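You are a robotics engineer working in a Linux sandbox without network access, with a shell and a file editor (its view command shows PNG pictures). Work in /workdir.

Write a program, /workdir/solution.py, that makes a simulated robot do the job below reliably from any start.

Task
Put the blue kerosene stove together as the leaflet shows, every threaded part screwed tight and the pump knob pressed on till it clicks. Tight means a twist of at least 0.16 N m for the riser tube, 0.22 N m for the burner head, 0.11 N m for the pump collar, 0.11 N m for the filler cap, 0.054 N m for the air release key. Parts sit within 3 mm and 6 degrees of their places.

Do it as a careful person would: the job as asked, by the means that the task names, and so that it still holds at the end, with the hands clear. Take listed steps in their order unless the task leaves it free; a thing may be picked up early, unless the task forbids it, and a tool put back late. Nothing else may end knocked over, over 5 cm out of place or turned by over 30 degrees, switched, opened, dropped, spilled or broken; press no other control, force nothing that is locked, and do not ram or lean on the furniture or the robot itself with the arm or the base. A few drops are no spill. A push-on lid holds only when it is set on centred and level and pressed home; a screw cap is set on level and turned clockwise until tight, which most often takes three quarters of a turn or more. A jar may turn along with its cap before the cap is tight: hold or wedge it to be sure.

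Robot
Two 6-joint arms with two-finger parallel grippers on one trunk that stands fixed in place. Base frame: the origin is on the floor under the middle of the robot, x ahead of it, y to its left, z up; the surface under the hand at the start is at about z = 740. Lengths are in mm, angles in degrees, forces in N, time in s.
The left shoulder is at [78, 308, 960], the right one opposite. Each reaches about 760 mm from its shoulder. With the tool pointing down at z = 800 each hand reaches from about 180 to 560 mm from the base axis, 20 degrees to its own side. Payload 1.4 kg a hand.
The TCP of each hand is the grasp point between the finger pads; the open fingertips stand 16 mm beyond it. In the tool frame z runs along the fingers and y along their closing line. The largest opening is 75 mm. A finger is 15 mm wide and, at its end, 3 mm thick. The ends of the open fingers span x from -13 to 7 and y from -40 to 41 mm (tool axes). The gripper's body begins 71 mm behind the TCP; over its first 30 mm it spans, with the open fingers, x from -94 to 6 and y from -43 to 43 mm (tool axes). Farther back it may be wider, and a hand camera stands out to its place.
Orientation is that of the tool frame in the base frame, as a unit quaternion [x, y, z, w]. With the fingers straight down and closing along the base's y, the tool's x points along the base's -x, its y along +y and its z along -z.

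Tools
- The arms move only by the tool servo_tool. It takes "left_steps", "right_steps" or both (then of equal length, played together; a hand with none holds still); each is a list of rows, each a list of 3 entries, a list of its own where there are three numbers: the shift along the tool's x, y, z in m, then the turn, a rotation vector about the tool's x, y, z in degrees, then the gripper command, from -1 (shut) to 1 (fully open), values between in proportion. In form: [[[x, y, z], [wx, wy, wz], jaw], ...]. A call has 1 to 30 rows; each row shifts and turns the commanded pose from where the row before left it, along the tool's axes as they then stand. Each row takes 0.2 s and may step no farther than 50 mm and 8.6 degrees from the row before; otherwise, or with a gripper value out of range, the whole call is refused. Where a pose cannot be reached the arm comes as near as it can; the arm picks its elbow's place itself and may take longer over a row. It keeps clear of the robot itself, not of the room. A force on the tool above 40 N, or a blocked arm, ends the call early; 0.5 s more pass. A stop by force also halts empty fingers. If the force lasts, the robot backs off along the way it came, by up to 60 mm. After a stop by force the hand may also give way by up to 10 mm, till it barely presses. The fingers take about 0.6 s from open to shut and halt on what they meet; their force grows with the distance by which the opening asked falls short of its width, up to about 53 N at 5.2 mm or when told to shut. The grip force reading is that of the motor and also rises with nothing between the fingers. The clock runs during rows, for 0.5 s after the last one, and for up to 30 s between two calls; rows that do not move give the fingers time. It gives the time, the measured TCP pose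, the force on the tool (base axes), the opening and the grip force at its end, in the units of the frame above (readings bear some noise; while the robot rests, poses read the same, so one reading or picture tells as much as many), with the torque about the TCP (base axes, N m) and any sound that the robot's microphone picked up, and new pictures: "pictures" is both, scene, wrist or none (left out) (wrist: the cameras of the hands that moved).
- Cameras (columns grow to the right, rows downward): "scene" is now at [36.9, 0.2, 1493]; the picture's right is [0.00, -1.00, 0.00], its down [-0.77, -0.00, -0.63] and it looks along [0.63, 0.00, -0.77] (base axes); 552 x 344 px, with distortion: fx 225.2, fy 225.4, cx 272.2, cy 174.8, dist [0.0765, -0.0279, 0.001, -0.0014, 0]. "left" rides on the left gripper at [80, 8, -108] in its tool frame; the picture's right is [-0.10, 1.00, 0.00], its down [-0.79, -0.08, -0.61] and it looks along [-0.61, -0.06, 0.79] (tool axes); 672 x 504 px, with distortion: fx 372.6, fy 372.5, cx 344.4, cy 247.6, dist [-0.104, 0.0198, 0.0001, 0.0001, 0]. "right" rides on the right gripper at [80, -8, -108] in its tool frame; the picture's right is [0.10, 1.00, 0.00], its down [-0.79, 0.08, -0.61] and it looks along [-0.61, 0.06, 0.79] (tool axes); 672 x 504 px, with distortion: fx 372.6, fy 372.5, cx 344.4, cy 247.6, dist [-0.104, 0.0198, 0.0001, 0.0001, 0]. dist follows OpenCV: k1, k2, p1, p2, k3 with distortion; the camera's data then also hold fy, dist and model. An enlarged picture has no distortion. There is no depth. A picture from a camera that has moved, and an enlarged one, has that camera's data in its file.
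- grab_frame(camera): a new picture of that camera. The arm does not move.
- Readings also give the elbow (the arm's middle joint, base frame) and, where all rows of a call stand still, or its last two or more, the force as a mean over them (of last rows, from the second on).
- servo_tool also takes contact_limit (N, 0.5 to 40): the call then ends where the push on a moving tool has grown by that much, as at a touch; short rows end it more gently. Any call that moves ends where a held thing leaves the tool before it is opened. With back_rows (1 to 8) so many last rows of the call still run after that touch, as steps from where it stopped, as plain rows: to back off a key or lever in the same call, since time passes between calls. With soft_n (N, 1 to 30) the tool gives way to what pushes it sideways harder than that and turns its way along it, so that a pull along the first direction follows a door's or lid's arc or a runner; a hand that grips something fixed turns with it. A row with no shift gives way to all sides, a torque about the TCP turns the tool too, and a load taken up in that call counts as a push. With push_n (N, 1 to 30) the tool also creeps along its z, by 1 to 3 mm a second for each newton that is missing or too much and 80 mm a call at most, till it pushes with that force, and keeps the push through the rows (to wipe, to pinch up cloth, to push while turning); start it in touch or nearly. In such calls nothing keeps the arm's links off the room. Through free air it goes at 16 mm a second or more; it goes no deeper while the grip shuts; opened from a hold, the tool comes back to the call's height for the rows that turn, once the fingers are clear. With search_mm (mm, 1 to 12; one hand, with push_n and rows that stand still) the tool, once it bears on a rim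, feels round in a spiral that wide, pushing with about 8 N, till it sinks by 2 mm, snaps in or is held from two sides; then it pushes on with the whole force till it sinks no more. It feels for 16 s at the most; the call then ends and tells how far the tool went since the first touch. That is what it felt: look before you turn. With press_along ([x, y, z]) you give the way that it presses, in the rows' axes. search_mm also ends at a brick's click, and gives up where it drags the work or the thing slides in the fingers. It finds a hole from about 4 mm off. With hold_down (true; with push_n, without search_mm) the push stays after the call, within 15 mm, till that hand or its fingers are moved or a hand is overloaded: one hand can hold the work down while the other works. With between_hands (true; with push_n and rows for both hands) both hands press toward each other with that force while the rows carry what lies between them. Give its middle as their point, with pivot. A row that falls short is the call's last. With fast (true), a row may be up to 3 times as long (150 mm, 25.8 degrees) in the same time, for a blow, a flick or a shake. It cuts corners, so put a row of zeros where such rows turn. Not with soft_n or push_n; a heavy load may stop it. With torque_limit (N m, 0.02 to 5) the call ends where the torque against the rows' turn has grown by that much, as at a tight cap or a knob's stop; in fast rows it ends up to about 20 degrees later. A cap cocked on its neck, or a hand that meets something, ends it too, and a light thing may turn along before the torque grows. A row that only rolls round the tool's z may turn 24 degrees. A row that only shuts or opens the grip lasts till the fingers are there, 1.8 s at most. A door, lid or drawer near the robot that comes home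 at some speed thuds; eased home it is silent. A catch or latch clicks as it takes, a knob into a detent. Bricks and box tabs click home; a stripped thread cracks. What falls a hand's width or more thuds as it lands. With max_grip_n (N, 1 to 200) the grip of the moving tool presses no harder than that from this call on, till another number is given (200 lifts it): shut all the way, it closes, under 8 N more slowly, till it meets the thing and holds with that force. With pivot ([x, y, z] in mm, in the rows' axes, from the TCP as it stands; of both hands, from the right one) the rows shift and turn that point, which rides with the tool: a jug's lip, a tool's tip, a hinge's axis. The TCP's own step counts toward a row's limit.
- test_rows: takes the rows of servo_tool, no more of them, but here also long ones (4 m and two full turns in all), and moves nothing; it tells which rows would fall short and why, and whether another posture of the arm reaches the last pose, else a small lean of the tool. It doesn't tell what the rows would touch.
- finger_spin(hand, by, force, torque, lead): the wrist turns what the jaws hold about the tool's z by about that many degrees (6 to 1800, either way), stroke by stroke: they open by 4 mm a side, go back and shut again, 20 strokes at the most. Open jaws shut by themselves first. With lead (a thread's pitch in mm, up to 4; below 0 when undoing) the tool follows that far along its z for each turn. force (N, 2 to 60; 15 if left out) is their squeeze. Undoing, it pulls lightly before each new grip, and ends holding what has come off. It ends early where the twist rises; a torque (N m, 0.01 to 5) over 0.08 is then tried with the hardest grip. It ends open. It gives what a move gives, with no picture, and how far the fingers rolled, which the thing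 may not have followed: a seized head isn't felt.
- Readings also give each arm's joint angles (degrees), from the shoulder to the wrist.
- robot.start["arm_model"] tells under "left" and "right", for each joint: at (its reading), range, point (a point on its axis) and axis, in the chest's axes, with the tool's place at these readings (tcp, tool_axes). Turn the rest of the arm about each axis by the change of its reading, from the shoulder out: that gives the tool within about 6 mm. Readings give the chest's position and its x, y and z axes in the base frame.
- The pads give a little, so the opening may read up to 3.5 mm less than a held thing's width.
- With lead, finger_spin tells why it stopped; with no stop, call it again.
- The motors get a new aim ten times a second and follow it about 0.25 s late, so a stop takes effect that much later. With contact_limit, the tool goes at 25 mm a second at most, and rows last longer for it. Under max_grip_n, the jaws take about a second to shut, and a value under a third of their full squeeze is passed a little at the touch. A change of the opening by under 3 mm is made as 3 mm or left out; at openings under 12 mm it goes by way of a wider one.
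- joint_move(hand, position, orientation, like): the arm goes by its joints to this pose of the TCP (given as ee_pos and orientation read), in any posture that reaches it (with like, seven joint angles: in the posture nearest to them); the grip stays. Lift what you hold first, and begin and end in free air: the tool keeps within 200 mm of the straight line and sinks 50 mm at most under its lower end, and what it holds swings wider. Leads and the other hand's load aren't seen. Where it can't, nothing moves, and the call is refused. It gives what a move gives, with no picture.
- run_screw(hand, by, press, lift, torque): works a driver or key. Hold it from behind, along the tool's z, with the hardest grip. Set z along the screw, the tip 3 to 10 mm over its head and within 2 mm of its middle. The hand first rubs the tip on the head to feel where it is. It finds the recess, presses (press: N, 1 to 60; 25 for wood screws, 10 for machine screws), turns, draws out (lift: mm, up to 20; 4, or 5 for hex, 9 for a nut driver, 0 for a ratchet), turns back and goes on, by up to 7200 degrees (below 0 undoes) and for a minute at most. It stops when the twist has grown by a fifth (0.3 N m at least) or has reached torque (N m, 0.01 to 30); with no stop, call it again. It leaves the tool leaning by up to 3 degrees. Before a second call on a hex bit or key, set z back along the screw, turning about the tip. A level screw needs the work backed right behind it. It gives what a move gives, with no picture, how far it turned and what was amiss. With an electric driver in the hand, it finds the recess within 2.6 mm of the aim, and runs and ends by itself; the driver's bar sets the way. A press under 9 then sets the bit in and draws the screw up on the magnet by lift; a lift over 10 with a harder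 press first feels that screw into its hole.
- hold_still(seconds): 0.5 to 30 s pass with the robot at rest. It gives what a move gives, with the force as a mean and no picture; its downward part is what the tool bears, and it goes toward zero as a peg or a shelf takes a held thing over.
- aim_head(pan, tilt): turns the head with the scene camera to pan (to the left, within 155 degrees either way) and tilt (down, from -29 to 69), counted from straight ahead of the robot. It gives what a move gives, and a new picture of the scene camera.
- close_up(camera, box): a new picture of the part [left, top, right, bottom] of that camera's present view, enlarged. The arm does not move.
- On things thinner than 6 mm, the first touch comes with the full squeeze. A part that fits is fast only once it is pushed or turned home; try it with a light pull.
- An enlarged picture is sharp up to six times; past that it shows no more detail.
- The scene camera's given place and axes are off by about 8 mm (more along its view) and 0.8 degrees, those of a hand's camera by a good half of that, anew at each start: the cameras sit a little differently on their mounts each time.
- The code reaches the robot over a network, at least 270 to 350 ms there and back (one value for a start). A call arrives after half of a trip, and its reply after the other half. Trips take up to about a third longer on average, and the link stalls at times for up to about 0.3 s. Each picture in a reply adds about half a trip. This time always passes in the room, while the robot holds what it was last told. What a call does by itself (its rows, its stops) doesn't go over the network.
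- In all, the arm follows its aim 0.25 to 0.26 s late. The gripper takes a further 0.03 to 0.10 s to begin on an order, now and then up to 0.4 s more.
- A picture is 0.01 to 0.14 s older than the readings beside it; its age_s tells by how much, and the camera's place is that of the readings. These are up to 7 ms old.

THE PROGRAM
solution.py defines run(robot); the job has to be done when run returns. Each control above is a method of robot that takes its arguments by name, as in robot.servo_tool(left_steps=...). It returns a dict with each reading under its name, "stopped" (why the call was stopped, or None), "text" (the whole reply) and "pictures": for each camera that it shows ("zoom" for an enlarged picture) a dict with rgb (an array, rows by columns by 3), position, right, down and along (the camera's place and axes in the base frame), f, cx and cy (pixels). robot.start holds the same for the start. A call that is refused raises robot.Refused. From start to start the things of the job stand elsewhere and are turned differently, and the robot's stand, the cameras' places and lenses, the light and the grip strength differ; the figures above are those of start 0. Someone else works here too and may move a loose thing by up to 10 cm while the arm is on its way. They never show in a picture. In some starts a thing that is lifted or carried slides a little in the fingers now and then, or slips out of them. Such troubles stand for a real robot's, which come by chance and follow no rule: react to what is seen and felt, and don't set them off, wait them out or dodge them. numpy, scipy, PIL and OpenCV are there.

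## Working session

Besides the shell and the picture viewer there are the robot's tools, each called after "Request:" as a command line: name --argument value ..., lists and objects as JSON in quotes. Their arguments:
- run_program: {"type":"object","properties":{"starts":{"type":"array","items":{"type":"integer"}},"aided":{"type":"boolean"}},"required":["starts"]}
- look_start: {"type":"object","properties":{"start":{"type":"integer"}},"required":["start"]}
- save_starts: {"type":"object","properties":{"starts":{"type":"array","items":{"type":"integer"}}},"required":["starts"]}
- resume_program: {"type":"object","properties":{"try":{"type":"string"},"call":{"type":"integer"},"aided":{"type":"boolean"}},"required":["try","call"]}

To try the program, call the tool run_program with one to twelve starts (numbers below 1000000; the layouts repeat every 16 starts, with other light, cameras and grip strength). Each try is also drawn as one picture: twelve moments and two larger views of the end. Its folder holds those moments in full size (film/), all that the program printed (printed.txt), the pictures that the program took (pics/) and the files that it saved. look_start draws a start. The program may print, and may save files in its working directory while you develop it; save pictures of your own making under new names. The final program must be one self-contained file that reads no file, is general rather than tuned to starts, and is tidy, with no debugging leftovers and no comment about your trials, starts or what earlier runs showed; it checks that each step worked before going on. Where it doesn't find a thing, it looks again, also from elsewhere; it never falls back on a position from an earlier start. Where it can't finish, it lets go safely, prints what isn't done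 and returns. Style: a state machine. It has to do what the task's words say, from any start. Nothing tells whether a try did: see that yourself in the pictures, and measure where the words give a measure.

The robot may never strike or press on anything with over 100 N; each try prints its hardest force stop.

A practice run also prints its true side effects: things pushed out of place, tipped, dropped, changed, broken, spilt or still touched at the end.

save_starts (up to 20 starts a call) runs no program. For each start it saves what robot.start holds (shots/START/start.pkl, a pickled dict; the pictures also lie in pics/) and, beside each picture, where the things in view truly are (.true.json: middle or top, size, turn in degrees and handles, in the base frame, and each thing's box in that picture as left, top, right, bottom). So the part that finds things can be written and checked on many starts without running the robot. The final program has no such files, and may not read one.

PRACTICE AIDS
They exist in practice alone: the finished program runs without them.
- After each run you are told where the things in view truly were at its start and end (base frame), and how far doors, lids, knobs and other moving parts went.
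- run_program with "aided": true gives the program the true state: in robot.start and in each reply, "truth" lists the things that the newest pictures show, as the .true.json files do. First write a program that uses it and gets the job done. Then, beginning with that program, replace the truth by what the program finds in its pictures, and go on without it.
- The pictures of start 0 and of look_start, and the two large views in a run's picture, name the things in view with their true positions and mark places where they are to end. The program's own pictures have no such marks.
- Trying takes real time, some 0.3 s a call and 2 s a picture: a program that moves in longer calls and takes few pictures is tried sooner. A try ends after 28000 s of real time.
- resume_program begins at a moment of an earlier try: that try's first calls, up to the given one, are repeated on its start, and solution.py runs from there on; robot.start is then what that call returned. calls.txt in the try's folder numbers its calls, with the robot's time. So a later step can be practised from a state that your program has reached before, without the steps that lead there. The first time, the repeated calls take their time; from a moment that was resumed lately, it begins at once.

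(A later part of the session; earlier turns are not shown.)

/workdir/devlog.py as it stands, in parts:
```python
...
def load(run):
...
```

```bash
cd /workdir; cat src/h_hand.py src/i_plans.py
```

```text
from g_bench import *


# ---------------------------------------------------------------------------
# An arm with its gripper and camera
# ---------------------------------------------------------------------------

ARM_ERRORS = {'offsets': ([0] * 6, [1, 1, 1, 2.5, 2.5, 2.5]),
              'backlash': ([0.19, 0.02, 0.02, 0.1, 0.15, 0.08], [0.05] * 6),
              'droop': ([0] * 6, [0.01, 0.5, 0.5, 0.5, 0.5, 0.5]),
              'tool': ([0] * 6, [4, 4, 4, 1.5, 1.5, 1.5]),
              'base': ([0] * 6, [4, 4, 3, 0.4, 0.4, 0.7])}
CLEAR_SIGHT = unit(vec(-0.3, -0.02, 1))
OPEN = 75.0


class Hand(Drive):
    """Poses here are where the tool truly is, as far as the belief tells."""

    def __init__(self, robot, side, bench):
        self.bench, self.belief = bench, bench.belief
        super().__init__(robot, side)
        self.unknowns = self.belief.add(*(np.ravel(column) for column in zip(*ARM_ERRORS.values())))
        self.lens = View(robot.start['pictures'][side])
        self.mount = inverse(read_pose(robot.start, side)) @ self.lens.told
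        self.fingers = np.eye(4)
        self.parking = joints_for(self.base, pose((250, self.sign * 470, 985), tool_axes(self.sign * 40, 10)))

    @property
    def held(self):
        return next((thing for thing in self.bench.things if thing.carrier is self), None)

    def model(self, joints, play):
        """The pose of the camera's bracket at this posture, as a function of the unknowns."""
        middle = apply(tool_at(self.base, joints), vec(-44, 0, -100))
        levers = joint_twists(self.base, joints, middle)[0][:, 2] / 300

        def bracket(values):
            offsets, backlash, droop, slant, footing = values[self.unknowns].reshape(5, 6)
            frame = tool_at(self.base, joints + offsets - backlash * play + droop * levers)
            return nudged(frame @ nudged(np.eye(4), slant), footing, self.base)
        return bracket

    def tool_for(self, joints, play=0):
        return self.model(joints, play)(self.belief.values) @ self.fingers

    @property
    def frame(self):
        return self.tool_for(self.joints, self.play)

    def joints_for(self, tool, play=0):
        """The joint readings at which the tool truly has this pose, or comes nearest to it."""
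        joints = joints_for(self.base, tool, stretch=True)
        for _ in range(3):
            wanted = tool_at(self.base, joints) @ inverse(self.tool_for(joints, play)) @ tool
            joints = joints_for(self.base, wanted, stretch=True)
        return joints

    def reaches(self, tool, slack=0.0):
        return (joint_slack(joints_for(self.base, tool, stretch=True)) > -12
                and joint_slack(self.joints_for(tool)) > slack)

    def outline(self, width, kind=None, grip=None):
        """Points (x, y, z, radius) of the gripper and of what it holds, in the tool's frame."""
        points = hull_points(round(width))
        points = np.c_[points, np.zeros(len(points))]
        if kind:
            points = np.vstack([points, np.c_[apply(grip, kind.posts[:, :3]), kind.posts[:, 3]]])
        return points

    def gap(self, tool, outline, posts):
        """The least distance to the posts and the table; fingertips and held parts may come down to the table."""
        points = np.c_[apply(tool, outline[:, :3]), outline[:, 3]]
        allowance = np.where((outline[:, 2] > -20) | (outline[:, 3] > 0), 15, 0)
        return min(gap_between(points, posts), (points[:, 2] + allowance).min() - TABLE)

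    def line(self, goal, step=20.0, turning=6.0, start=None):
        start = self.frame if start is None else start
        twist = twist_between(start, goal)
        count = int(max(norm(twist[:3]) / step, norm(twist[3:]) / turning)) + 1
        return [self.joints_for(nudged(start, twist * part)) for part in np.arange(1, count + 1) / count]

    def raised(self, joints, height):
        """Joints with the tool lifted to height, tipped outward as far as the reach makes that necessary."""
        tool = tool_at(self.base, joints)
        tool[2, 3] = max(height, tool[2, 3])
        for tip in range(0, 50, 4):
            lifted = joints_for(self.base, nudged(tool, np.r_[0, 0, 0, tip * toward(joints[0] - 90)]))
            if joint_slack(lifted) > -1:
                return lifted
        return joints - vec(0, 12, 0, 0, 0, 0)

    def route(self, start, end, width):
        """A path of joints that keeps clear of the things on the table."""
        held = self.held
        outline = self.outline(self.width, held.kind, held.local) if held else self.outline(width)
        posts = self.bench.posts([held])
        ends = [self.tool_for(joints) for joints in (start, end)]
        gaps = [self.gap(tool, outline, posts) for tool in ends]
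        best, widest = None, -1e9
        for lift in (None, 0, 30, 60, 100, 150, 210):
            stops = [start, end]
            if lift is not None:
                height = max(tool[2, 3] for tool in ends) + lift
                stops[1:1] = [self.raised(joints, height) for joints in stops]
            path = [joints for pair in zip(stops, stops[1:]) for joints in self.between(*pair)]
            least = 1e9
            for joints in path:
                tool = self.tool_for(joints)
                wanted = min([28] + [gap + 0.25 * norm(tool[:3, 3] - near[:3, 3]) for gap, near in zip(gaps, ends)])
                least = min(least, self.gap(tool, outline, posts) - wanted + 1)
            if least > widest:
                best, widest = path, least
            if least >= 0:
                break
        DEV.say('tight route', round(widest)) if widest < 0 else None  # dev
        return best

    def between(self, start, end):
        """Joints on the way from start to end, a row apart."""
        tools = [tool_at(self.base, joints) for joints in np.linspace(start, end, 5)]
        steps = [twist_between(*pair) for pair in zip(tools, tools[1:])]
        count = 4 * max(max(norm(step[:3]) / 48, norm(step[3:]) / 13) for step in steps)
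        return list(np.linspace(start, end, int(count + 0.97) + 1)[1:])

    def travel(self, goal, jaw=None):
        """Go to a pose, or to joints, through free air."""
        end = self.joints_for(goal) if goal.ndim == 2 else goal
        path = self.route(self.joints, end, max(self.jaw, jaw or 0))
        self.follow(path + [end], jaw, fast=True)

    def go(self, goal, jaw=None, step=20.0):
        self.follow(self.line(goal, step), jaw)

    def park(self):
        if abs(self.joints - self.parking).max() > 8:
            self.travel(self.parking)

    def exact_joints(self, goal):
        """Joints for a pose near by, allowing for the play that the move there takes up."""
        change = self.joints_for(goal, self.play) - self.joints
        return self.joints_for(goal, np.clip(self.play + change / 0.15, -1, 1))

    def miss(self, goal, point):
        """How far a point that rides with the tool is from where the goal would have it."""
        return apply(goal, point) - apply(self.frame, point)

    def place_at(self, goal, point, tolerance, step=8.0):
        """Go straight to a pose near by, and correct till a point of the tool is within tolerance sideways."""
        self.follow(self.line(goal, step)[:-1] + [self.exact_joints(goal)])
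        misses = [self.miss(goal, point)]  # dev
        for _ in range(4):
            miss = self.miss(goal, point)
            if norm(miss * (1, 1, 0.5)) < tolerance:
                break
            self.creep(self.exact_joints(goal))
            misses.append(self.miss(goal, point))  # dev
        DEV.say('place_at', misses)  # dev

    def shut(self, **options):
        self.send(self.rows([self.order] * 2, 0), **options)

    def let_go(self, jaw):
        """Open, with the motors' push taken off first."""
        self.send(self.rows([self.joints + self.sag]) + self.rows([self.order] * 2, min(jaw, OPEN)))

    def seeing(self, point, distance, pitch, roll, lean=0.0):
        """A tool pose from which point shows clear of the fingers."""
        axes = tool_axes(heading(point - self.base), pitch) @ turn([lean, 0, 0]) @ turn([0, 0, roll])
        return pose(point - axes @ (self.mount[:3, 3] + distance * CLEAR_SIGHT), axes)

    def visit(self, point, distance, roll=0.0, lean=0.0, pitch=0):
        """Go where the camera shows point, as upright as the reach allows; False if there is no such place."""
        outline, posts = self.outline(OPEN), self.bench.posts()
        for pitch in range(pitch, 56, 5):
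            tool = self.seeing(point, distance, pitch, roll, lean)
            if self.reaches(tool, 2) and self.gap(tool, outline, posts) > 35:
                self.travel(tool, OPEN)
                return True
        return False

    def look(self, at=None, magnify=1.0):
        bracket = self.model(self.joints, self.play)
        self.lens.frame = bracket(self.belief.values) @ self.mount
        if at is None:
            view = View(self.robot.grab_frame(camera=self.side)['pictures'][self.side])
        else:
            view = zoomed(self.robot, self.side, self.lens, at, magnify)
        view.place, view.unknowns = lambda values: bracket(values) @ self.mount, self.unknowns
        view.frame, view.tool = self.lens.frame, self.frame
        view.gripper = [(gripper_shapes(self.width), view.tool)]
        DEV.view(view, self.bench, self)  # dev
        return view

    def find_fingers(self, view):
        """Measure where the fingers stand before the camera."""
        others = [(gripper_shapes(self.width)[4:], view.tool)] + self.bench.bodies()
        fit = fit_body([view], finger_shapes(self.width), view.tool, [5, 5, 5, 0.01, 0.01, 0.01], 12, TABLE, others)
        DEV.say(self.side, 'fingers', (inverse(view.tool) @ fit.frame)[:3, 3], round(fit.support, 2))  # dev
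        if fit.support > 0.6:
            self.fingers = self.fingers @ inverse(view.tool) @ fit.frame
            view.gripper = [(gripper_shapes(self.width), fit.frame)]
        return fit.support > 0.6

    def inspect(self, views, centre):
        """Measure how the held part lies in the fingers."""
        part, view = self.held, views[0]
        axes = block_diag(view.tool[:3, :3], view.tool[:3, :3])
        doubt = axes @ np.diag(vec(2, 0.7, 2, 0.8, 2, 1.5) ** 2) @ axes.T
        others = view.gripper + self.bench.bodies([part])
        fit = fit_body(views, part.kind.shapes, view.tool @ part.local, doubt, 6, TABLE, others, apply(view.tool, centre))
        DEV.say('in hand', twist_between(part.local, inverse(view.tool) @ fit.frame), round(fit.support, 2), fit.count)  # dev
        if fit.support > 0.5:
            part.local = inverse(view.tool) @ fit.frame
        return fit.support > 0.5
from h_hand import *


# ---------------------------------------------------------------------------
# Choosing grasps, free spots and the tank's way
# ---------------------------------------------------------------------------

PINCH = vec(-1, 0, 8)
PITCHES = (0, 10, 20, 28, 35, 42, 48)
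HOVER = 14.0


class Grasp:
    """A way to hold a thing: local is the tool's pose in the thing's frame."""

    def __init__(self, hand, thing, hold, width, pitch):
        self.hand, self.thing, self.width, self.pitch = hand, thing, width, pitch
        self.local = hold @ pose(rotation=tool_axes(0, pitch)) @ pose(-PINCH)
        self.jaw = min(width + 26, OPEN)
        self.back = max(50.0, thing.kind.height - hold[2, 3] + 32)

    @property
    def tool(self):
        return self.thing.frame @ self.local

    def before(self, distance):
        return self.tool @ pose(-distance * UP)

    @property
    def lifted(self):
        return shifted(self.tool, 42 * UP) if self.thing.carrier else self.before(self.back)


def grasps(hand, thing, pitches=PITCHES):
    """The ways in which the hand can take the thing from where it stands, the most natural first."""
    posts, found = hand.bench.posts([thing]), []
    for hold, width in thing.kind.holds:
        for pitch in pitches:
            grasp = Grasp(hand, thing, hold, width, pitch)
            stops = (grasp.tool, grasp.before(grasp.back / 2), grasp.before(grasp.back), grasp.lifted)
            if all(hand.reaches(tool, 1) for tool in stops):
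                gap = min(hand.gap(tool, hand.outline(grasp.jaw), posts) for tool in stops)
                if gap > 3:
                    roll = hand.joints_for(grasp.tool)[5]
                    found.append((abs(pitch) + 0.15 * abs(roll) + 3 * max(14 - gap, 0), grasp))
    return [grasp for _, grasp in sorted(found, key=lambda pair: pair[0])]


class Seat:
    """A part's place in the tank's frame. It meets its mate entry above there; torque makes it tight."""

    def __init__(self, kind, local, entry, torque=0.0):
        self.kind, self.local, self.entry, self.torque = kind, local, entry, torque
        self.yaws = (0,) if kind is LEG else range(0, 360, 15)


def placings(hand, frame, yaws, grip, width, heights, without):
    """Poses of a held part at frame, turned by one of yaws, that the hand can bring it to from heights above."""
    posts, outline, found = hand.bench.posts(without), hand.outline(width + 10), []
    for yaw in yaws:
        goal = frame @ flat_pose((0, 0, 0), yaw)
        tools = [shifted(goal, height * UP) @ inverse(grip) for height in heights]
        if all(hand.reaches(tool, 1) for tool in tools):
            gap = hand.gap(tools[0], outline, posts)
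            if gap > -1:
                found.append((goal, hand.joints_for(tools[0])[5], gap))
    return found


def stroke_range(options):
    """Of the placings of a threaded part, the longest run of neighbouring rolls."""
    runs = []
    for option in sorted((option for option in options if option[2] > 4), key=lambda option: option[1]):
        if not runs or option[1] - runs[-1][-1][1] > 24:
            runs.append([])
        runs[-1].append(option)
    return max(runs, key=len, default=[])


def seatings(hand, part, seat, grip, width):
    """Poses in which the hand can bring a part to its seat, the best first."""
    frame = hand.bench.tank.frame @ seat.local
    heights = (0 if seat.torque else 4, seat.entry + HOVER)
    options = placings(hand, frame, seat.yaws, grip, width, heights, [part])
    if seat.torque:
        run = stroke_range(options)
        return [goal for goal, _, _ in run] if len(run) > max(part.kind.period, 75) / 15 else []
    return [goal for goal, _, _ in sorted(options, key=lambda option: 0.1 * abs(option[1]) - min(option[2], 12))]


def grasp_for_seat(hands, part, seat):
    """A grasp in which a hand can take the part straight to its seat, or None."""
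    for hand in sorted(hands, key=lambda hand: norm(part.place - hand.base)):
        useless = set()
        for grasp in grasps(hand, part, (0,) if seat.torque else PITCHES):
            sort = (grasp.pitch, round(yaw_of(grasp.local)) if part.kind is LEG else 0)
            if sort not in useless and seatings(hand, part, seat, inverse(grasp.local), grasp.width):
                return grasp
            useless.add(sort)


def free_spots(bench, part, taker, keep_off):
    """Places on the table where the taker could pick the part up from straight above, the best first."""
    posts = np.vstack([bench.posts([part]), keep_off])
    found = []
    for x in range(250, 520, 25):
        for y in range(-550, 600, 25):
            spot = vec(x, y, TABLE)
            if 250 < norm((spot - taker.base)[:2]) < 440 and x - part.kind.radius > 225:
                gap = gap_between(np.r_[spot, part.kind.radius][None], posts)
                if gap > 30:
                    found.append((0.1 * norm(spot - part.place) - min(gap, 75), spot))
    return [spot for _, spot in sorted(found, key=lambda pair: pair[0])]


def relay_plan(hands, part, taker, keep_off=np.zeros((0, 4))):
    """A grasp and a pose on the table that bring the part within the taker's easy reach, or None."""
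    spots = free_spots(taker.bench, part, taker, keep_off)
    for hand in sorted(hands, key=lambda hand: norm(part.place - hand.base)):
        for grasp in grasps(hand, part)[:3]:
            for spot in [spot for spot in spots if 240 < norm((spot - hand.base)[:2]) < 560][:12]:
                options = placings(hand, pose(spot), range(0, 360, 30), inverse(grasp.local), grasp.width + 10,
                                   (0, 40), [part])
                options = [option for option in options if option[2] > 8]
                if options:
                    return grasp, min(options, key=lambda option: abs(option[1]))[0]


WORK_PLACES = [(330, 55, -95), (310, 75, -90), (350, 35, -100), (375, 15, -105), (345, 45, -115), (395, 0, -125)]
BASE_POSTS = TANK.posts[:4]


class Haul:
    """A way for the tank from where it stands to a work place, bowed to the side by bow."""

    def __init__(self, start, place, bow):
        self.start, self.bow = start @ pose(TANK.middle), bow
        self.twist = twist_between(self.start, standing(place) @ pose(TANK.middle))
        self.length = norm(self.twist[:3]) + abs(bow) + 2 * abs(self.twist[5])
        self.frames = [self.at(part) for part in np.linspace(0, 1, 9)]
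        self.swept = np.vstack([np.c_[apply(frame, BASE_POSTS[:, :3]), BASE_POSTS[:, 3]] for frame in self.frames])
        self.grips = {}

    def at(self, part):
        aside = vec(0, self.bow * math.sin(math.pi * part), 0)
        return shifted(nudged(self.start, self.twist * part), aside) @ pose(-TANK.middle)

    def gap_to(self, thing):
        return gap_between(np.c_[self.swept[:, :2], np.full(len(self.swept), TABLE), self.swept[:, 3]], thing.posts)

    def choose_grip(self, hand, holds, posts):
        """The most upright grip that the hand can keep all the way."""
        outline = hand.outline(45)
        for pitch in range(15, 60, 10):
            for hold in holds:
                local = hold @ pose(rotation=tool_axes(0, pitch)) @ pose(-PINCH)
                tools = [frame @ local for frame in self.frames] + [self.frames[0] @ local @ pose(-45 * UP)]
                if all(hand.reaches(tool, 2) and hand.gap(tool, outline, posts) > 10 for tool in tools):
                    self.grips[hand] = local
                    return True
        return False


def haul_plan(bench, left, right):
    """The way that disturbs the least, with the loose parts that stand in it, or None."""
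    rack = [thing for thing in bench.things if bench.rack in (thing, thing.carrier)]
    posts = np.vstack([thing.posts for thing in rack])
    options = []
    for rank, place in enumerate(WORK_PLACES):
        for bow in (0, -35, -70, -105):
            haul = Haul(bench.tank.frame, place, bow)
            room = haul.gap_to(bench.rack)
            in_way = [part for part in bench.loose if haul.gap_to(part) < 25]
            if room > 12:
                options.append((30 * len(in_way) + 6 * rank - 0.1 * bow + 3 * max(35 - room, 0), haul, in_way))
    socket = [SOCKETS[2] @ flat_pose(-12 * UP, yaw) for yaw in (180, 90)]
    natural = heading(apply(bench.tank.frame, BARREL) - right.base) - yaw_of(bench.tank.frame)
    barrel = [flat_pose(BARREL - 7 * UP, natural + yaw) for yaw in (0, -15, 15)]
    for _, haul, in_way in sorted(options, key=lambda option: option[0]):
        if haul.choose_grip(left, socket, posts) and haul.choose_grip(right, barrel, posts):
            return haul, in_way
```

```bash
cd /workdir; cat src/j_skills.py src/k_job.py devtap.py devlog.py build.py lg.sh
```

```text
from i_plans import *


# ---------------------------------------------------------------------------
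# Taking, putting down and hauling
# ---------------------------------------------------------------------------

class Lost(Trouble):
    """A thing is not where it was thought to be."""


def sight_before_grasp(grasp):
    """Go before the part and look at it; False if it has moved so far that the grasp must be chosen anew."""
    hand, part, planned = grasp.hand, grasp.thing, grasp.tool
    bench = hand.bench
    hand.travel(grasp.before(grasp.back), grasp.jaw)
    view = hand.look()
    if part.carrier is bench.rack:
        found = bench.sight(bench.rack, [view], 6) or bench.find_rack([view], bench.rack.place) and bench.sight(bench.rack, [view])
    else:
        found = part in bench.refresh(view, part) and bench.sight(part, [view])
    if not found:
        raise Lost(f'the {part.kind.name} is not in sight')
    change = twist_between(planned, grasp.tool)
    DEV.say('before', hand.side, part.kind.name, grasp.pitch, hand.joints[5], change)  # dev
    return norm(change[:3]) < 20 and norm(change[3:]) < 15 and hand.reaches(grasp.tool)


def check_hold(hand, width):
    if not -4.5 < hand.width - width < 2.5:
        raise Lost(f'the fingers stand at {hand.width} mm instead of {width}')


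def take(grasp):
    hand, part, lifted = grasp.hand, grasp.thing, grasp.lifted
    start = hand.frame @ inverse(grasp.tool)
    hand.follow(hand.line(grasp.before(grasp.back - 14), 8))
    hand.place_at(grasp.tool, PINCH, 2.0, 10)
    hand.shut()
    DEV.say('shut', hand.width, hand.miss(grasp.tool, PINCH))  # dev
    check_hold(hand, grasp.width)
    slip = twist_between(pose(PINCH), inverse(hand.frame) @ grasp.tool @ pose(PINCH)) * vec(1, 0, 1, 0, 1, 0)
    lifted = shifted(hand.frame, lifted[:3, 3] - grasp.tool[:3, 3])
    part.local, part.carrier = nudged(inverse(grasp.local), slip, PINCH), hand
    hand.go(lifted, step=12)
    check_hold(hand, grasp.width)


def withdraw(hand, distance=50.0):
    """Back away from what stands between the open fingers."""
    ways = (shifted(hand.frame, distance * UP), hand.frame @ pose(-distance * UP))
    hand.go(next((tool for tool in ways if hand.reaches(tool)), ways[-1]), step=14)


def put_down(grasp, spot):
    hand, part = grasp.hand, grasp.thing
    hand.travel(shifted(spot, 35 * UP) @ inverse(part.local))
    check_hold(hand, grasp.width)
    hand.press(hand.line(shifted(spot, 8 * UP) @ inverse(part.local), 12)
               + hand.line(shifted(spot, -2 * UP) @ inverse(part.local), 4, start=shifted(spot, 8 * UP) @ inverse(part.local)), 1.0)
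    part.set(standing([*part.place[:2], yaw_of(part.frame)]))
    hand.let_go(grasp.width + 20)
    withdraw(hand, grasp.back - 5)
    DEV.say('put', part.kind.name, part.place, DEV.truth(part.kind.name))  # dev


def play_together(orders_of, jaw=None):
    counts = np.max([hand.row_counts(orders) for hand, orders in orders_of.items()], 0)
    return play_rows({hand: hand.rows(orders, jaw, counts) for hand, orders in orders_of.items()})


def grip_tank(bench, haul):
    for hand, local in haul.grips.items():
        hand.travel(bench.tank.frame @ local @ pose(-45 * UP), 45)
        if not bench.sight_tank([hand.look()]) or norm(bench.tank.place - haul.at(0)[:3, 3]) > 15:
            raise Lost('the tank is not where it was')
        hand.place_at(bench.tank.frame @ local, PINCH, 2.5, 12)
    play_together({hand: [hand.order] * 2 for hand in haul.grips}, 0)
    DEV.say('tank grips', [hand.width for hand in haul.grips])  # dev


def drag_tank(bench, haul):
    """Slide the tank along its way with both hands, each pulling as hard as it must to keep up."""
    grips = {hand: inverse(haul.at(0)) @ hand.frame for hand in haul.grips}
    forces = {hand: vec(0, 0, 1 if hand.sign > 0 else 5) for hand in grips}

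    def tool(hand, part):
        return shifted(haul.at(part), 2 * UP) @ grips[hand]
    done = 0.0
    for step in range(24):
        misses = {hand: hand.miss(tool(hand, done), PINCH) for hand in grips}
        worst = max(norm(miss) for miss in misses.values())
        if min(hand.width for hand in grips) < 8 or done == 1 and (worst < 12 or step > 18):
            break
        ahead = min(1.0, done + np.clip(60 - 2 * worst, 0, min(48, 12 + 12 * step)) / haul.length)
        orders = {}
        for hand, force in forces.items():
            force += 0.7 * hand.force_for(misses[hand])
            force[:] = np.r_[force[:2] * min(1, 10 / (norm(force[:2]) + 1e-9)), np.clip(force[2], -2, 14)]
            path = [hand.joints_for(tool(hand, part)) for part in np.linspace(done, ahead, 5)[1:]]
            orders[hand] = [joints + hand.sag + hand.load_for(joints, force) for joints in path]
        going = play_together(orders)
        DEV.say('drag', float(ahead), list(forces.values()), list(misses.values()), DEV.truth('tank'))  # dev
        if not going:
            break
        done = ahead
    play_together({hand: np.linspace(hand.order, hand.joints_for(shifted(hand.frame, -2 * UP)) + hand.sag, 5)[1:]
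                   for hand in grips})
    held = [hand.frame @ inverse(grip) for hand, grip in grips.items() if hand.width > 8]
    bench.tank.loosen(10, 4, held[0] if held else None)


def release_tank(hands):
    play_together({hand: [hand.joints + hand.sag] * 3 for hand in hands}, 50)
    for hand in hands:
        withdraw(hand, 60)


# ---------------------------------------------------------------------------
# Fitting a held part to the stove
# ---------------------------------------------------------------------------

class Fitting:
    """The work of one hand on one part at its seat; goal is where the part has to go, as last measured."""

    def __init__(self, grasp, seat):
        self.hand, self.part, self.width, self.seat = grasp.hand, grasp.thing, grasp.width, seat
        self.bench = self.hand.bench
        goals = seatings(self.hand, self.part, seat, self.part.local, self.width)
        if not goals:
            raise Trouble(f'the seat of the {seat.kind.name} is out of reach')
        self.goal = goals[0]
        self.sweep = 15.0 * (len(goals) - 1)
        self.grip = self.part.local

    def tool(self, height, turned=0.0):
        return self.goal @ flat_pose(height * UP, -turned) @ inverse(self.grip)

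    @property
    def offset(self):
        """Where the part's foot is, counted from its seat."""
        return apply(self.hand.frame, self.grip[:3, 3]) - self.goal[:3, 3]

    def measure(self):
        """Find the part and the tank in the same pictures."""
        hand, tank = self.hand, self.bench.tank
        check_hold(hand, self.width)
        wide, near = hand.look(), hand.look(self.part.place + 5 * UP, 1.5 if self.part.kind.reach > 45 else 2.2)
        if not hand.inspect([wide, near], PINCH):
            raise Trouble(f'the {self.part.kind.name} does not show in the fingers')
        self.grip, yaw = self.part.local, yaw_of(self.goal) - yaw_of(tank.frame)
        fit = self.bench.sight_tank([wide, near])
        if not fit:
            raise Trouble('the tank is not in sight')
        seen = hand.frame @ inverse(wide.tool) @ fit.frame
        self.goal = seen @ flat_pose(self.seat.local[:3, 3], yaw)
        self.note('measured')  # dev

    def note(self, word):  # dev
        DEV.say(word, self.offset, lean_of(self.hand.frame @ self.grip), self.hand.width, DEV.truth(self.part.kind.name)[-3:])  # dev

    def hover(self):
        self.hand.travel(self.tool(self.seat.entry + HOVER))
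        self.measure()

    def lower(self, height, force, step=2.5):
        self.hand.press(self.hand.line(self.tool(height), step), force)
        self.note(f'lower {height:.0f} {force}')  # dev

    def insert(self):
        hand, entry = self.hand, self.seat.entry
        hand.place_at(self.tool(entry + 5), self.grip[:3, 3], 0.7, 4)
        self.measure()
        hand.place_at(self.tool(entry + 3), self.grip[:3, 3], 0.5, 4)
        self.lower(max(entry - 7, 0), 0.0)
        if self.offset[2] > max(entry - 4, 1):
            self.measure()
            for force in (0.6, 1.2, 2.0):
                hand.stir(force)
                self.note(f'stir {force}')  # dev
                if self.offset[2] < max(entry - 4, 1):
                    break
        if self.offset[2] < max(entry - 4, 1) or self.seat.torque:
            self.lower(0, 2.0, 4)
            if self.offset[2] > 2:
                hand.stir(1.2)
                self.note('stir')  # dev
            return True

    def turn(self, start, end, height, force):
        """Turn the tool about the seat's axis; returns the twist that holds it back at the end (N m)."""
        hand = self.hand
        path = [hand.joints_for(self.tool(height, angle)) for angle in np.linspace(start, end, int(abs(end - start) / 15) + 1)[1:]]
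        hand.press(path, force, fast=True)
        return (path[-1] - hand.joints)[5] * STIFFNESS[5] / 1000

    def screw(self):
        hand, kind = self.hand, self.part.kind
        step = kind.period or 15
        stroke = min(self.sweep, 195) // step * step
        if DEV.start % 2:  # dev
            hand.read(hand.robot.finger_spin(hand=hand.side, by=1080, torque=1.4 * self.seat.torque, lead=1.0)); hand.halt(); self.note('spun'); return True  # dev
        hand.shut(max_grip_n=15)
        for count in range(7):
            height = self.offset[2]
            stops = np.linspace(0, stroke, int(stroke / 61) + 2)
            for start, end in zip(stops, stops[1:]):
                twist = self.turn(start, end, height, 2.0)
                self.note(f'turn {count} {end:.0f} {twist:.2f} {hand.reply[hand.side + "_wrist_torque"][2]}')  # dev
                if twist > 1.4 * self.seat.torque + 0.06:
                    return True
            height = self.offset[2]
            hand.let_go(2 * kind.radius + 14)
            self.turn(stroke, 0, height, 0.0)
            hand.shut()
            check_hold(hand, self.width)

    def leave(self):
        """Let go, back away and see whether the part sits in its place."""
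        hand, part, bench = self.hand, self.part, self.bench
        yaw = yaw_of(hand.frame @ self.grip) - yaw_of(bench.tank.frame)
        part.local, part.carrier = flat_pose(self.seat.local[:3, 3], yaw), bench.tank
        hand.let_go(self.width + 12)
        withdraw(hand, 45)
        hand.send(hand.rows([hand.order] * 2, OPEN), max_grip_n=200)
        wide, near = hand.look(), hand.look(apply(part.frame, part.kind.middle), 1.5 if part.kind.reach > 45 else 2.2)
        tank = bench.sight_tank([wide, near])
        if tank:
            others = wide.gripper + [(thing.kind.shapes, tank.frame @ inverse(bench.tank.frame) @ thing.frame)
                                     for thing in bench.things if thing is not part]
            fit = fit_body([wide, near], part.kind.shapes, tank.frame @ part.local, [2, 2, 6, 2, 2, 5], 8, TABLE, others)
            DEV.say('SITS', part.kind.name, twist_between(part.local, inverse(tank.frame) @ fit.frame), fit.support, DEV.truth(part.kind.name))  # dev
from j_skills import *


# ---------------------------------------------------------------------------
# The job, as a state machine
# ---------------------------------------------------------------------------

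SEATS = [Seat(RISER, pose(30.7 * UP), 8.3, 0.16),
         Seat(CUP, pose(76 * UP), 11.7),
         Seat(HEAD, pose(78 * UP), 9.7, 0.22),
         Seat(INNER_CAP, pose(110.7 * UP), 13.3),
         Seat(OUTER_CAP, pose(110.7 * UP), 18),
         *(Seat(LEG, SOCKETS[index] @ pose(-33.8 * UP), 33.8) for index in (0, 2, 1)),
         Seat(RING, pose(153.4 * UP), 10.5),
         Seat(FILLER_CAP, pose(NECK - 10 * UP), 10, 0.11),
         Seat(KEY, pose(NECK + 6.8 * UP), 7.2, 0.054),
         Seat(PLUNGER, pose(BARREL - 45 * UP), 45),
         Seat(COLLAR, pose(BARREL - 10 * UP), 64, 0.11),
         Seat(KNOB, pose(BARREL + 44 * UP), 10)]


class Job:
    def __init__(self, robot):
        self.bench = Bench(robot)
        self.left, self.right = self.hands = [Hand(robot, side, self.bench) for side in SIDES]
        self.seats = list(SEATS)

    def use(self, hand):
        """Get the other hand out of this one's way."""
        for other in self.hands:
            if other is not hand:
                other.park()
        return hand

    def survey(self):
        for hand in self.hands:
            hand.jump(hand.parking)
        for aim in HEAD_AIMS:
            self.bench.survey(aim)
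            if self.bench.rack and len(self.bench.loose) == len(LOOSE_KINDS):
                return self.calibrate
        return self.calibrate

    def look_round(self, hand, views):
        point = apply(self.bench.tank.frame, TANK.middle)
        for distance, roll, lean, pitch in views:
            if self.use(hand).visit(point, distance, roll, lean, pitch):
                view = hand.look()
                self.bench.sight_tank([view])
                self.bench.refresh(view)

    def calibrate(self):
        before = self.bench.tank.frame
        for hand in self.hands:
            hand.travel(pose((330, hand.sign * 300, 985), tool_axes(0)), 50)
            hand.find_fingers(hand.look())
            point = apply(self.bench.tank.frame, TANK.middle)
            for distance, roll in ((330, 0), (300, -hand.sign * 50)):
                if self.use(hand).visit(point, distance, roll):
                    self.bench.sight_tank([hand.look()])
        self.bench.realign(before)
        return self.clear_way

    def relay(self, part, taker, keep_off=np.zeros((0, 4))):
        for _ in range(4):
            plan = relay_plan(self.hands, part, taker, keep_off)
            if not plan:
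                raise Trouble(f'the {part.kind.name} is out of reach')
            self.use(plan[0].hand)
            if sight_before_grasp(plan[0]):
                take(plan[0])
                return put_down(*plan)

    def clear_way(self):
        self.haul, in_way = haul_plan(self.bench, *self.hands)
        DEV.say('haul', self.haul.at(1)[:2, 3], self.haul.bow, [part.kind.name for part in in_way])  # dev
        if not in_way:
            return self.move_tank
        part = min(in_way, key=lambda part: norm(part.place - self.right.base))
        self.relay(part, self.left if part.kind is RING else self.right, self.haul.swept)
        return self.clear_way

    def move_tank(self):
        grip_tank(self.bench, self.haul)
        drag_tank(self.bench, self.haul)
        release_tank(self.hands)
        for hand in self.hands:
            self.look_round(hand, ((270, -80, 0, 0), (250, 0, 0, 10), (270, 80, 0, 0)))
        if DEV.start == 0: P = vec(781, -30, 790); self.right.visit(P, 330, 0, 0, 45); self.right.look(P, 2.5); DEV.say('leaflet')  # dev
        DEV.say('tank', self.bench.tank.place, yaw_of(self.bench.tank.frame), DEV.truth('tank'))  # dev
        return self.fetch if norm(self.bench.tank.place - self.haul.at(1)[:3, 3]) < 20 else self.clear_way

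    def fetch(self):
        if not self.seats:
            return None
        seat, bench = self.seats[0], self.bench
        DEV.say('=====', seat.kind.name)  # dev
        parts = [leg for leg in bench.legs if leg.carrier is bench.rack] if seat.kind is LEG else [bench.parts[seat.kind]]
        grasp = next(filter(None, (grasp_for_seat(self.hands, part, seat) for part in parts)), None)
        if not grasp:
            self.relay(parts[0], self.left if seat.kind is RING else self.right)
            return self.fetch
        self.use(grasp.hand)
        if not sight_before_grasp(grasp):
            return self.fetch
        take(grasp)
        self.grasp = grasp
        return self.fit

    def fit(self):
        fitting = Fitting(self.grasp, self.seats[0])
        fitting.hover()
        fitting.insert()
        if fitting.seat.torque:
            fitting.screw()
        fitting.leave()
        self.seats.pop(0)
        return self.fetch


def run(robot):
    robot = DEV.begin(robot)  # dev
    job = Job(robot)
    state = job.survey
    while state:
        try:
            state = state()
        except Exception as trouble:  # dev
            import traceback; DEV.say('TROUBLE', repr(trouble), '' if isinstance(trouble, Trouble) else traceback.format_exc())  # dev
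            if state not in (job.fetch, job.fit): break  # dev
            for hand in job.hands:  # dev
                if hand.held: hand.held.set(pose((0, 0, 0))); hand.go(shifted(hand.frame, 30 * UP)); hand.travel(pose((260, hand.sign * 520, 800), tool_axes(hand.sign * 40)))  # dev
                hand.let_go(OPEN); withdraw(hand)  # dev
            job.seats.pop(0); state = job.fetch  # dev
"development taps; every use in src ends with '# dev'"
import os, numpy as np
np.set_printoptions(precision=1,suppress=True,linewidth=200)
def fmt(a):
    if isinstance(a,np.ndarray): return '['+' '.join(fmt(x) for x in a)+']'
    if isinstance(a,(float,np.floating)): return (f'{a:.2f}' if abs(a)<1 else f'{a:.1f}').replace('0.','.',1 if abs(a)<1 else 0)
    if isinstance(a,(list,tuple)): return '('+' '.join(fmt(x) for x in a)+')'
    return str(a)
class Dev:
    robot=None; f=None; start=0
    def begin(s,robot):
        from devlog import Log
        s.robot=Log(robot); s.robot.say=s.say; s.f=open('dev.txt','w'); s.start=int(os.getcwd().split('start')[-1].split('_')[0]); return s.robot
    def say(s,*a):
        if s.f: s.f.write(f"{s.robot.last.get('time_s',0):.0f}s c{s.robot.calls} p{s.robot._n} "+' '.join(fmt(x) for x in a)+'\n'); s.f.flush()
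        else: print(*(fmt(x) for x in a))
    def view(s,v,bench,hand=None):
        if s.robot: s.robot.note('view',frame=v.frame,tool=hand and v.tool,width=hand and hand.width,side=hand and hand.side,things=[(t.kind.name,t.frame) for t in bench.things])
    def truth(s,name):
        "true (x, y, foot z, top z, yaw, tilt) in the true tank's frame"
        T={}
        for t in s.robot.last.get('truth',()): T.setdefault(t['name'],[]).append(t)
        s.tank=T.get('stove tank',[getattr(s,'tank',None)])[0]
        L=T.get({'leg':'stove leg','tank':'stove tank'}.get(name,name))
        if not L or not s.tank: return '-'
        a=np.radians(s.tank['yaw']); R=np.array([[np.cos(a),np.sin(a)],[-np.sin(a),np.cos(a)]])
        if name=='tank': return 'T',np.array(s.tank['centre'][:2])-68.3*R[0],s.tank['yaw'],s.tank['tilt']
        return [('T',R@(np.array(t['centre'][:2])-s.tank['centre'][:2])+[68.3,0],t['foot_top_z'][0]-740,t['foot_top_z'][1]-740,(t['yaw']-s.tank['yaw']+180)%360-180,t['tilt']) for t in L]
DEV=Dev()
import pickle, os, cv2, time
import re
KNOWN=re.compile(r'(text|time_s|(left|right)(_ee_pos|_orientation|_wrist_|_grip_|_joint angles|_elbow|_mean force| joints allow)|chest |head pan|truth|arm_model|pictures|real|taken|stops so far|[0-9.]+ times;)')
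class Cut(BaseException): pass
class Log:
    say=None; limit=1200
    """wraps robot; appends (name,args,reply without rgb) to log.pkl; own copies of the pictures in p/"""
    def __init__(s,robot):
        s._r=robot; s.start=robot.start; s.Refused=robot.Refused; s._f=open('log.pkl','ab'); s._n=0; s.calls=0; s.last=dict(robot.start)
        os.makedirs('p',exist_ok=True); s._rec('start',{},robot.start)
    def _rec(s,name,k,r):
        d={a:b for a,b in r.items() if a!='pictures'}; d['pictures']={}
        for c,p in (r.get('pictures') or {}).items():
            s._n+=1; p['n']=s._n
            p['file']=os.path.abspath(f'p/{s._n:03d}_{k.get("camera",c)[0]}{"z" if c=="zoom" else ""}.png')
            cv2.imwrite(p['file'],p['rgb'][:,:,::-1],[cv2.IMWRITE_PNG_COMPRESSION,1])
            d['pictures'][c]={a:b for a,b in p.items() if a!='rgb'}
        d['call']=s.calls
        pickle.dump((name,k,d),s._f); s._f.flush()
    def note(s,tag,**k):
        pickle.dump(('note:'+tag,k,{'call':s.calls}),s._f); s._f.flush()
    def __getattr__(s,name):
        f=getattr(s._r,name)
        def g(**k):
            s.calls+=1
            if s.last.get('time_s',0)>s.limit or s.calls>1500: raise Cut()
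            t=time.time(); r=f(**k); r['real']=time.time()-t; s._rec(name,k,r); s.last.update({a:b for a,b in r.items() if a in('time_s','truth')})
            odd={a:b for a,b in r.items() if not KNOWN.match(a) and b is not None}
            if odd and s.say: s.say('REPLY',name,odd)
            return r
        return g
def rundir(run):
    import glob
    return glob.glob(f'/workdir/runs/{int(run):03d}_*')[0]
def load(run):
    import glob, json
    d=rundir(run); out=[]
    with open(d+'/log.pkl','rb') as f:
        while True:
            try: e=pickle.load(f)
            except EOFError: break
            for c,p in e[2].get('pictures',{}).items():
                if 'file' not in p:
                    for j in glob.glob(f'{d}/pics/*_{c}.json'):
                        m=json.load(open(j))
                        if m['position']==list(p['position']) and m['cx']==p['cx'] and m['cy']==p['cy']: p['file']=j[:-4]+'png'
            out.append(e)
    return out
def rgb(p):
    if 'rgb' not in p: p['rgb']=cv2.imread(p['file'])[:,:,::-1].copy()
    return p
"python3 build.py [final] : src/*.py -> solution.py"
import sys,glob,re
final=len(sys.argv)>1
out=[] if final else ["import sys; sys.path.insert(0,'/workdir')\n"]
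for f in sorted(glob.glob('/workdir/src/*.py')):
    L=[l for l in open(f) if not re.match(r'from [a-z]_\w+ import \*',l) and not(final and l.rstrip().endswith('# dev'))]
    out.append(''.join(L).strip('\n')+'\n\n\n')
s=re.sub(r'\n{4,}','\n\n\n',''.join(out)).rstrip()+'\n'
s=re.sub(r'\n\n\n(    def |    @)',r'\n\n\1',s)
open('/workdir/solution.py','w').write(s); compile(s,'solution.py','exec'); print(s.count('\n'),'lines')
#!/bin/bash
# lg.sh RUN_startN [exclude-regex]
cut -c1-220 /workdir/runs/$1/dev.txt | grep -v "${2:-refresh\|sight \|drag\|in hand\|place_at\|turn }" | sed 's/ c[0-9]* / /; s/((T /(T/; s/))$/)/; s/ hand out of reach, approached as far as the arm can//; s/REPLY servo_tool//; s/ \.00/ 0/g; s/-\.00/0/g; s/\.0 / /g'
```

View /workdir/start0/pics/000_scene.png

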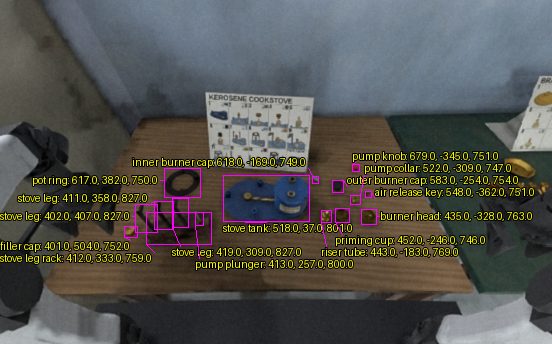

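```bash
cd /workdir; ls runs; ls runs/016_start0 | head -20; ./lg.sh 016_start0 | head -120
```

```text
002_start0
003_start0
004_start0
005_start0
006_start0
007_start0
008_start0
009_start0
010_start0
011_start0
012_start0
013_start0
013_start16
013_start32
013_start48
014_start0
014_start16
014_start32
014_start48
015_start101
015_start102
015_start103
015_start104
015_start105
015_start106
015_start107
015_start108
015_start109
015_start110
015_start111
015_start113
016_start0
016_start19
016_start21
016_start4
mock_start2
dev.txt
log.pkl
p
pics
printed.txt
solution.py
35s p10 left fingers [.49 -1.5 6.4] .60
45s p13 right fingers [-.75 -2.4 3.0] .75
55s p15 haul [330 55.0] 0 ()
60s p15  {'left': 'row 13 (row 13: the arm would meet the other arm; short by 20 mm and 1 degrees)'}
62s p16  {'left': 'row 2 (row 2: the arm would meet the other arm; short by 10 mm and 0 degrees)'}
63s p16  {'left': 'row 1 (row 1: the arm would meet the other arm; short by 40 mm and 1 degrees)'}
64s p16  {'left': 'row 1 (row 1: the arm would meet the other arm; short by 39 mm and 1 degrees)'}
66s p16  {'left': 'row 1 (row 1: the arm would meet the other arm; short by 40 mm and 1 degrees)'}
67s p16  {'left': 'row 1 (row 1: the arm would meet the other arm; short by 39 mm and 1 degrees)'}
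75s p17 tank grips (.00 22.4)
120s p24 leaflet
120s p24 tank [538.7 108.8 740.0] -96.7 (T [526.3 104.8] -97 0)
120s p24 haul [330 55.0] 0 ()
132s p25  {'right': 'row 3 (row 3: the arm would meet the other arm; short by 6 mm and 1 degrees)'}
140s p26 tank grips (14.8 22.4)
150s p26  {'left': "row 4 (row 4: the arm would meet the robot's body; short by 9 mm and 0 degrees)"}
194s p33 leaflet
194s p33 tank [350.4 53.3 740.0] -97.4 (T [340.5 51.6] -98 0)
194s p33 haul [330 55.0] 0 ()
202s p34  {'left': "row 4 (row 4: the arm would meet the robot's body; short by 11 mm and 0 degrees)"}
203s p34  {'left': "row 1 (row 1: the arm would meet the robot's body; short by 29 mm and 3 degrees)"}
204s p34  {'left': "row 1 (row 1: the arm would meet the robot's body; short by 28 mm and 3 degrees)"}
205s p34  {'left': "row 1 (row 1: the arm would meet the robot's body; short by 28 mm and 3 degrees)"}
206s p34  {'left': "row 1 (row 1: the arm would meet the robot's body; short by 27 mm and 3 degrees)"}
208s p34  {'right': 'row 7 (row 7: the arm would meet the other arm; short by 10 mm and 1 degrees)'}
219s p35 tank grips (14.8 22.8)
227s p35  {'left': "row 4 (row 4: the arm would meet the robot's body; short by 4 mm and 1 degrees)"}
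229s p35  {'left': "row 1 (row 1: the arm would meet the robot's body; short by 8 mm and 2 degrees)"}
271s p42 leaflet
271s p42 tank [345.6 54.1 740.0] -96 (T [335.1 52.9] -96 0)
271s p42 ===== riser tube
275s p43 before right riser tube 0 -66.3 [-.45 3 0 0 0 -9.3]
287s p43 shut 24.7 [-1.7 -1.4 4.8]
293s p45 measured [2.6 4.2 18.7] .58 24.7 (T[-3.5 3.5] 49 107 105 1)
302s p47 measured [2.2 -1.1 12.8] .34 24.7 (T[1.5 4.0] 44 101 104 1)
313s p47 lower 1 0 [1.6 -.29 6.6] .40 24.7 (T[.73 1.9] 38 95 104 1)
313s p49 measured [-.15 .06 6.7] .47 24.7 (T[.73 1.9] 38 95 104 1)
319s p49 stir 0.6 [-.52 -.15 3.8] .62 24.7 (T[-.16 .85] 35 92 104 0)
320s p49 lower 0 2 [.01 0 3.7] .55 24.7 (T[-.16 .85] 35 92 104 0)
323s p49 stir [-.13 -.23 3.7] .65 24.7 (T[-.16 .85] 35 92 104 0)
425s p51 SITS riser tube [.06 -1 -.89 -.02 -.21 11.2] .79 (T[-.05 -1.3] 31 88 -64 0)
425s p51 ===== priming cup
435s p52 before right priming cup 0 -7 [1.00 1.8 0 0 0 0]
444s p52 shut 46.4 [-.39 -.99 .25]
450s p54 measured [-4.3 -1.2 30.8] .55 46.4 (T[2.5 -6.1] 108 121 46 0)
459s p56 measured [-.24 -4.4 12.6] .83 46.4 (T[4.9 -.73] 89 103 45 1)
469s p56 lower 5 0 [.89 -1.3 10.0] .23 46.4 (T[2.9 -.97] 88 101 44 0)
469s p58 measured [.68 -2.1 10.8] .22 46.4 (T[2.9 -.97] 88 101 44 0)
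475s p58 stir 0.6 [.01 -3 10.7] .48 46.4 (T[3.9 -.85] 87 101 44 1)
479s p58 stir 1.2 [.01 -5.5 11.3] .99 46.4 (T[6.9 -.49] 88 102 44 1)
482s p58 stir 2 [-1.2 -7.8 10.9] 1.5 46.4 (T[9 -1.2] 87 102 44 2)
487s p60 ===== burner head
497s p61 before right burner head 0 -3 [2.8 -1.4 0 0 0 0]
507s p61 shut 48.3 [1.3 1.1 .30]
517s p61 put burner head [428.4 -322.8 740.0] (T[367 119.3] 0 46 22 0)
517s p61 ===== burner head
522s p62 before right burner head 0 -4.6 [-1.9 .58 0 0 0 0]
530s p62 shut 48.3 [-.39 -.31 .65]
540s p62 put burner head [428.7 -322.2 740.0] (T[365.6 122.1] 0 46 22 0)
540s p62 ===== burner head
545s p63 before right burner head 0 -4.5 [.48 .48 0 0 0 0]
552s p63 shut 48.3 [-1.1 -.89 .33]
562s p63 put burner head [427.8 -321.8 740.0] (T[365.9 120.2] 0 46 22 0)
562s p63 ===== burner head
567s p64 before right burner head 0 -4.5 [.12 .43 0 0 0 0]
574s p64 shut 48.3 [-.26 -.63 -.84]
583s p64 put burner head [429 -321.1 740.0] (T[364.6 122.0] 0 46 22 0)
583s p64 ===== burner head
589s p65 before right burner head 0 -4.3 [-.73 .55 0 0 0 0]
600s p65 shut 48.3 [.66 -.84 1.3]
609s p65 put burner head [428.8 -321.7 740.0] (T[364.5 123.0] 0 46 22 0)
609s p65 ===== burner head
615s p66 before right burner head 0 -4.7 [.78 .82 0 0 0 0]
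627s p66 shut 47.9 [-1.1 -.12 -2.0]
636s p66 put burner head [426.8 -348.8 740.0] (T[392.9 121.5] 0 46 22 0)
636s p66 ===== burner head
643s p67 before right burner head 0 5.4 [-2.4 -1.5 0 0 0 0]
651s p67 shut 49.4 [.65 1.1 1.4]
660s p67 put burner head [428.5 -350.1 740.0] (T[392.3 126.4] 0 46 22 0)
660s p67 ===== burner head
666s p68 before right burner head 0 5.2 [1.9 1.6 0 0 0 0]
677s p68 shut 49.4 [-1.5 .32 -1.4]
687s p68 put burner head [428.1 -348.2 740.0] (T[392.7 123.5] 0 46 22 0)
687s p68 ===== burner head
693s p69 before right burner head 0 5.3 [-.49 -.55 0 0 0 0]
703s p69 shut 49.4 [-.74 .33 -.05]
713s p69 put burner head [428.1 -349.4 740.0] (T[392.6 124.4] 0 46 22 0)
713s p69 ===== burner head
718s p70 before right burner head 0 5.3 [.04 -.63 0 0 0 0]
730s p70 shut 49.4 [-1.4 .01 .58]
739s p70 put burner head [428 -349.8 740.0] (T[392.6 124.4] 0 46 22 0)
739s p70 ===== burner head
745s p71 before right burner head 0 5.3 [.41 .90 0 0 0 0]
752s p71 shut 49.4 [-.75 -.46 1.2]
762s p71 put burner head [428.6 -350 740.0] (T[393.5 124.6] 0 46 23 0)
762s p71 ===== burner head
768s p72 before right burner head 0 5.4 [-.09 .12 0 0 0 0]
775s p72 shut 49.4 [-.25 -.85 .36]
784s p72 put burner head [428.2 -350.1 740.0] (T[393.5 124.6] 0 46 23 0)
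784s p72 ===== burner head
790s p73 before right burner head 0 5.4 [.58 .41 0 0 0 0]
797s p73 shut 49.4 [-1.8 .51 .78]
806s p73 put burner head [426.7 -350.3 740.0] (T[393.8 122.6] 0 46 23 0)
806s p73 ===== burner head
812s p74 before right burner head 0 5.4 [-.45 .94 0 0 0 0]
820s p74 shut 49.4 [-.67 -1 .61]
830s p74 put burner head [428.4 -349 740.0] (T[393.5 124.6] 0 46 23 0)
830s p74 ===== burner head
836s p75 before right burner head 0 5.3 [.10 .31 0 0 0 0]
846s p75 shut 49.4 [-.18 -.47 -1.0]
856s p75 put burner head [427.8 -349.4 740.0] (T[393.7 123.6] 0 46 24 0)
856s p75 ===== burner head
861s p76 before right burner head 0 5.3 [-.30 -.43 0 0 0 0]
870s p76 shut 49.4 [-.21 -1.1 1.1]
880s p76 put burner head [428.7 -348.6 740.0] (T[393.5 124.6] 0 46 24 0)
880s p76 ===== burner head
885s p77 before right burner head 0 5.3 [-.14 -.46 0 0 0 0]
897s p77 shut 49.4 [-2.2 .01 -.69]
906s p77 put burner head [428.6 -349.5 740.0] (T[392.6 124.4] 0 46 24 0)
906s p77 ===== burner head
```

```bash
cd /workdir; nproc; free -g | head -2; python3 -c "import cloudpickle" 2>&1; python3 - <<'E'
import pickle,glob,os,numpy as np
for pat in ('012_start0','013_start0','014_start0','015_start101','015_start107','015_start113','016_start0','016_start19'):
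    L=[]
    f=open(f'runs/{pat}/log.pkl','rb')
    while True:
        try: L.append(pickle.load(f))
        except EOFError: break
    L=[e for e in L if not e[0].startswith('note')]
    t=0;A=[];b=[]
    for n,k,r in L[1:]:
        if 'time_s' in r and r['time_s']<900:
            A.append([1,r['time_s']-t,len(r['pictures'])]);b.append(r['real']);t=r['time_s']
    A=np.array(A);b=np.array(b)
    print(pat,len(b),'sim',t,'real',round(b.sum()),'pics',A[:,2].sum(),np.linalg.lstsq(A,b,rcond=None)[0].round(2), 'mtime',round(os.path.getmtime(f'runs/{pat}/log.pkl')-os.path.getmtime(glob.glob(f'runs/{pat[:3]}_*/solution.py')[0])))
E
```

```text
2
               total        used        free      shared  buff/cache   available
Mem:               3           0           3           0           0           3
Traceback (most recent call last):
  File "<string>", line 1, in <module>
    import cloudpickle
ModuleNotFoundError: No module named 'cloudpickle'Traceback (most recent call last):
  File "<stdin>", line 12, in <module>
KeyError: 'real'
```

```bash
cd /workdir; python3 - <<'E'
import pickle,glob,os,numpy as np,time
for pat in ('013_start0','014_start0','014_start48','015_start101','015_start104','015_start107','015_start110','015_start113','016_start0','016_start19','016_start21','016_start4'):
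    L=[]
    f=open(f'runs/{pat}/log.pkl','rb')
    while True:
        try: L.append(pickle.load(f))
        except EOFError: break
    L=[e for e in L if not e[0].startswith('note')]
    t=0;A=[];b=[]
    for n,k,r in L[1:]:
        if 'time_s' in r and r['time_s']<900 and 'real' in r:
            A.append([1,r['time_s']-t,len(r['pictures'])]);b.append(r['real']);t=r['time_s']
    if not b: continue
    A=np.array(A);b=np.array(b)
    P=sorted(glob.glob(f'runs/{pat}/p/*.png'))
    print(pat,len(b),'sim',t,'real',round(b.sum()),'pics',A[:,2].sum(),np.linalg.lstsq(A,b,rcond=None)[0].round(2), time.strftime('%H:%M:%S',time.gmtime(os.path.getmtime(P[0]))),time.strftime('%H:%M:%S',time.gmtime(os.path.getmtime(f'runs/{pat}/log.pkl'))))
E
```

```text
013_start0 4 sim 21.6 real 42 pics 0.0 [0.46 1.88 0.  ] 11:22:50 11:23:43
014_start0 56 sim 155.8 real 389 pics 0.0 [2.95 1.44 0.  ] 11:32:35 11:40:05
014_start48 54 sim 163.0 real 322 pics 0.0 [3.47 0.83 0.  ] 11:32:39 11:39:08
015_start101 17 sim 56.5 real 89 pics 1.0 [1.32 1.18 0.06] 11:45:52 11:48:02
015_start104 19 sim 65.8 real 98 pics 1.0 [ 1.45  1.07 -0.03] 11:46:21 11:48:45
015_start107 15 sim 47.2 real 79 pics 1.0 [2.03 1.01 0.36] 11:45:22 11:47:15
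015_start110 6 sim 18.9 real 30 pics 1.0 [1.63 1.03 1.01] 11:45:20 11:46:07
015_start113 5 sim 16.1 real 24 pics 1.0 [1.5  1.01 0.38] 11:45:51 11:46:28
016_start0 365 sim 899.3 real 2334 pics 1.0 [ 2.19  1.71 -0.81] 12:23:03 17:38:36
016_start19 293 sim 820.6 real 2492 pics 1.0 [ 1.65  2.45 -1.08] 12:23:07 13:11:48
016_start21 291 sim 899.8 real 2393 pics 1.0 [ 0.87  2.38 -0.55] 12:23:07 13:09:15
016_start4 345 sim 899.1 real 1940 pics 1.0 [0.94 1.8  0.32] 12:23:06 14:27:50
```

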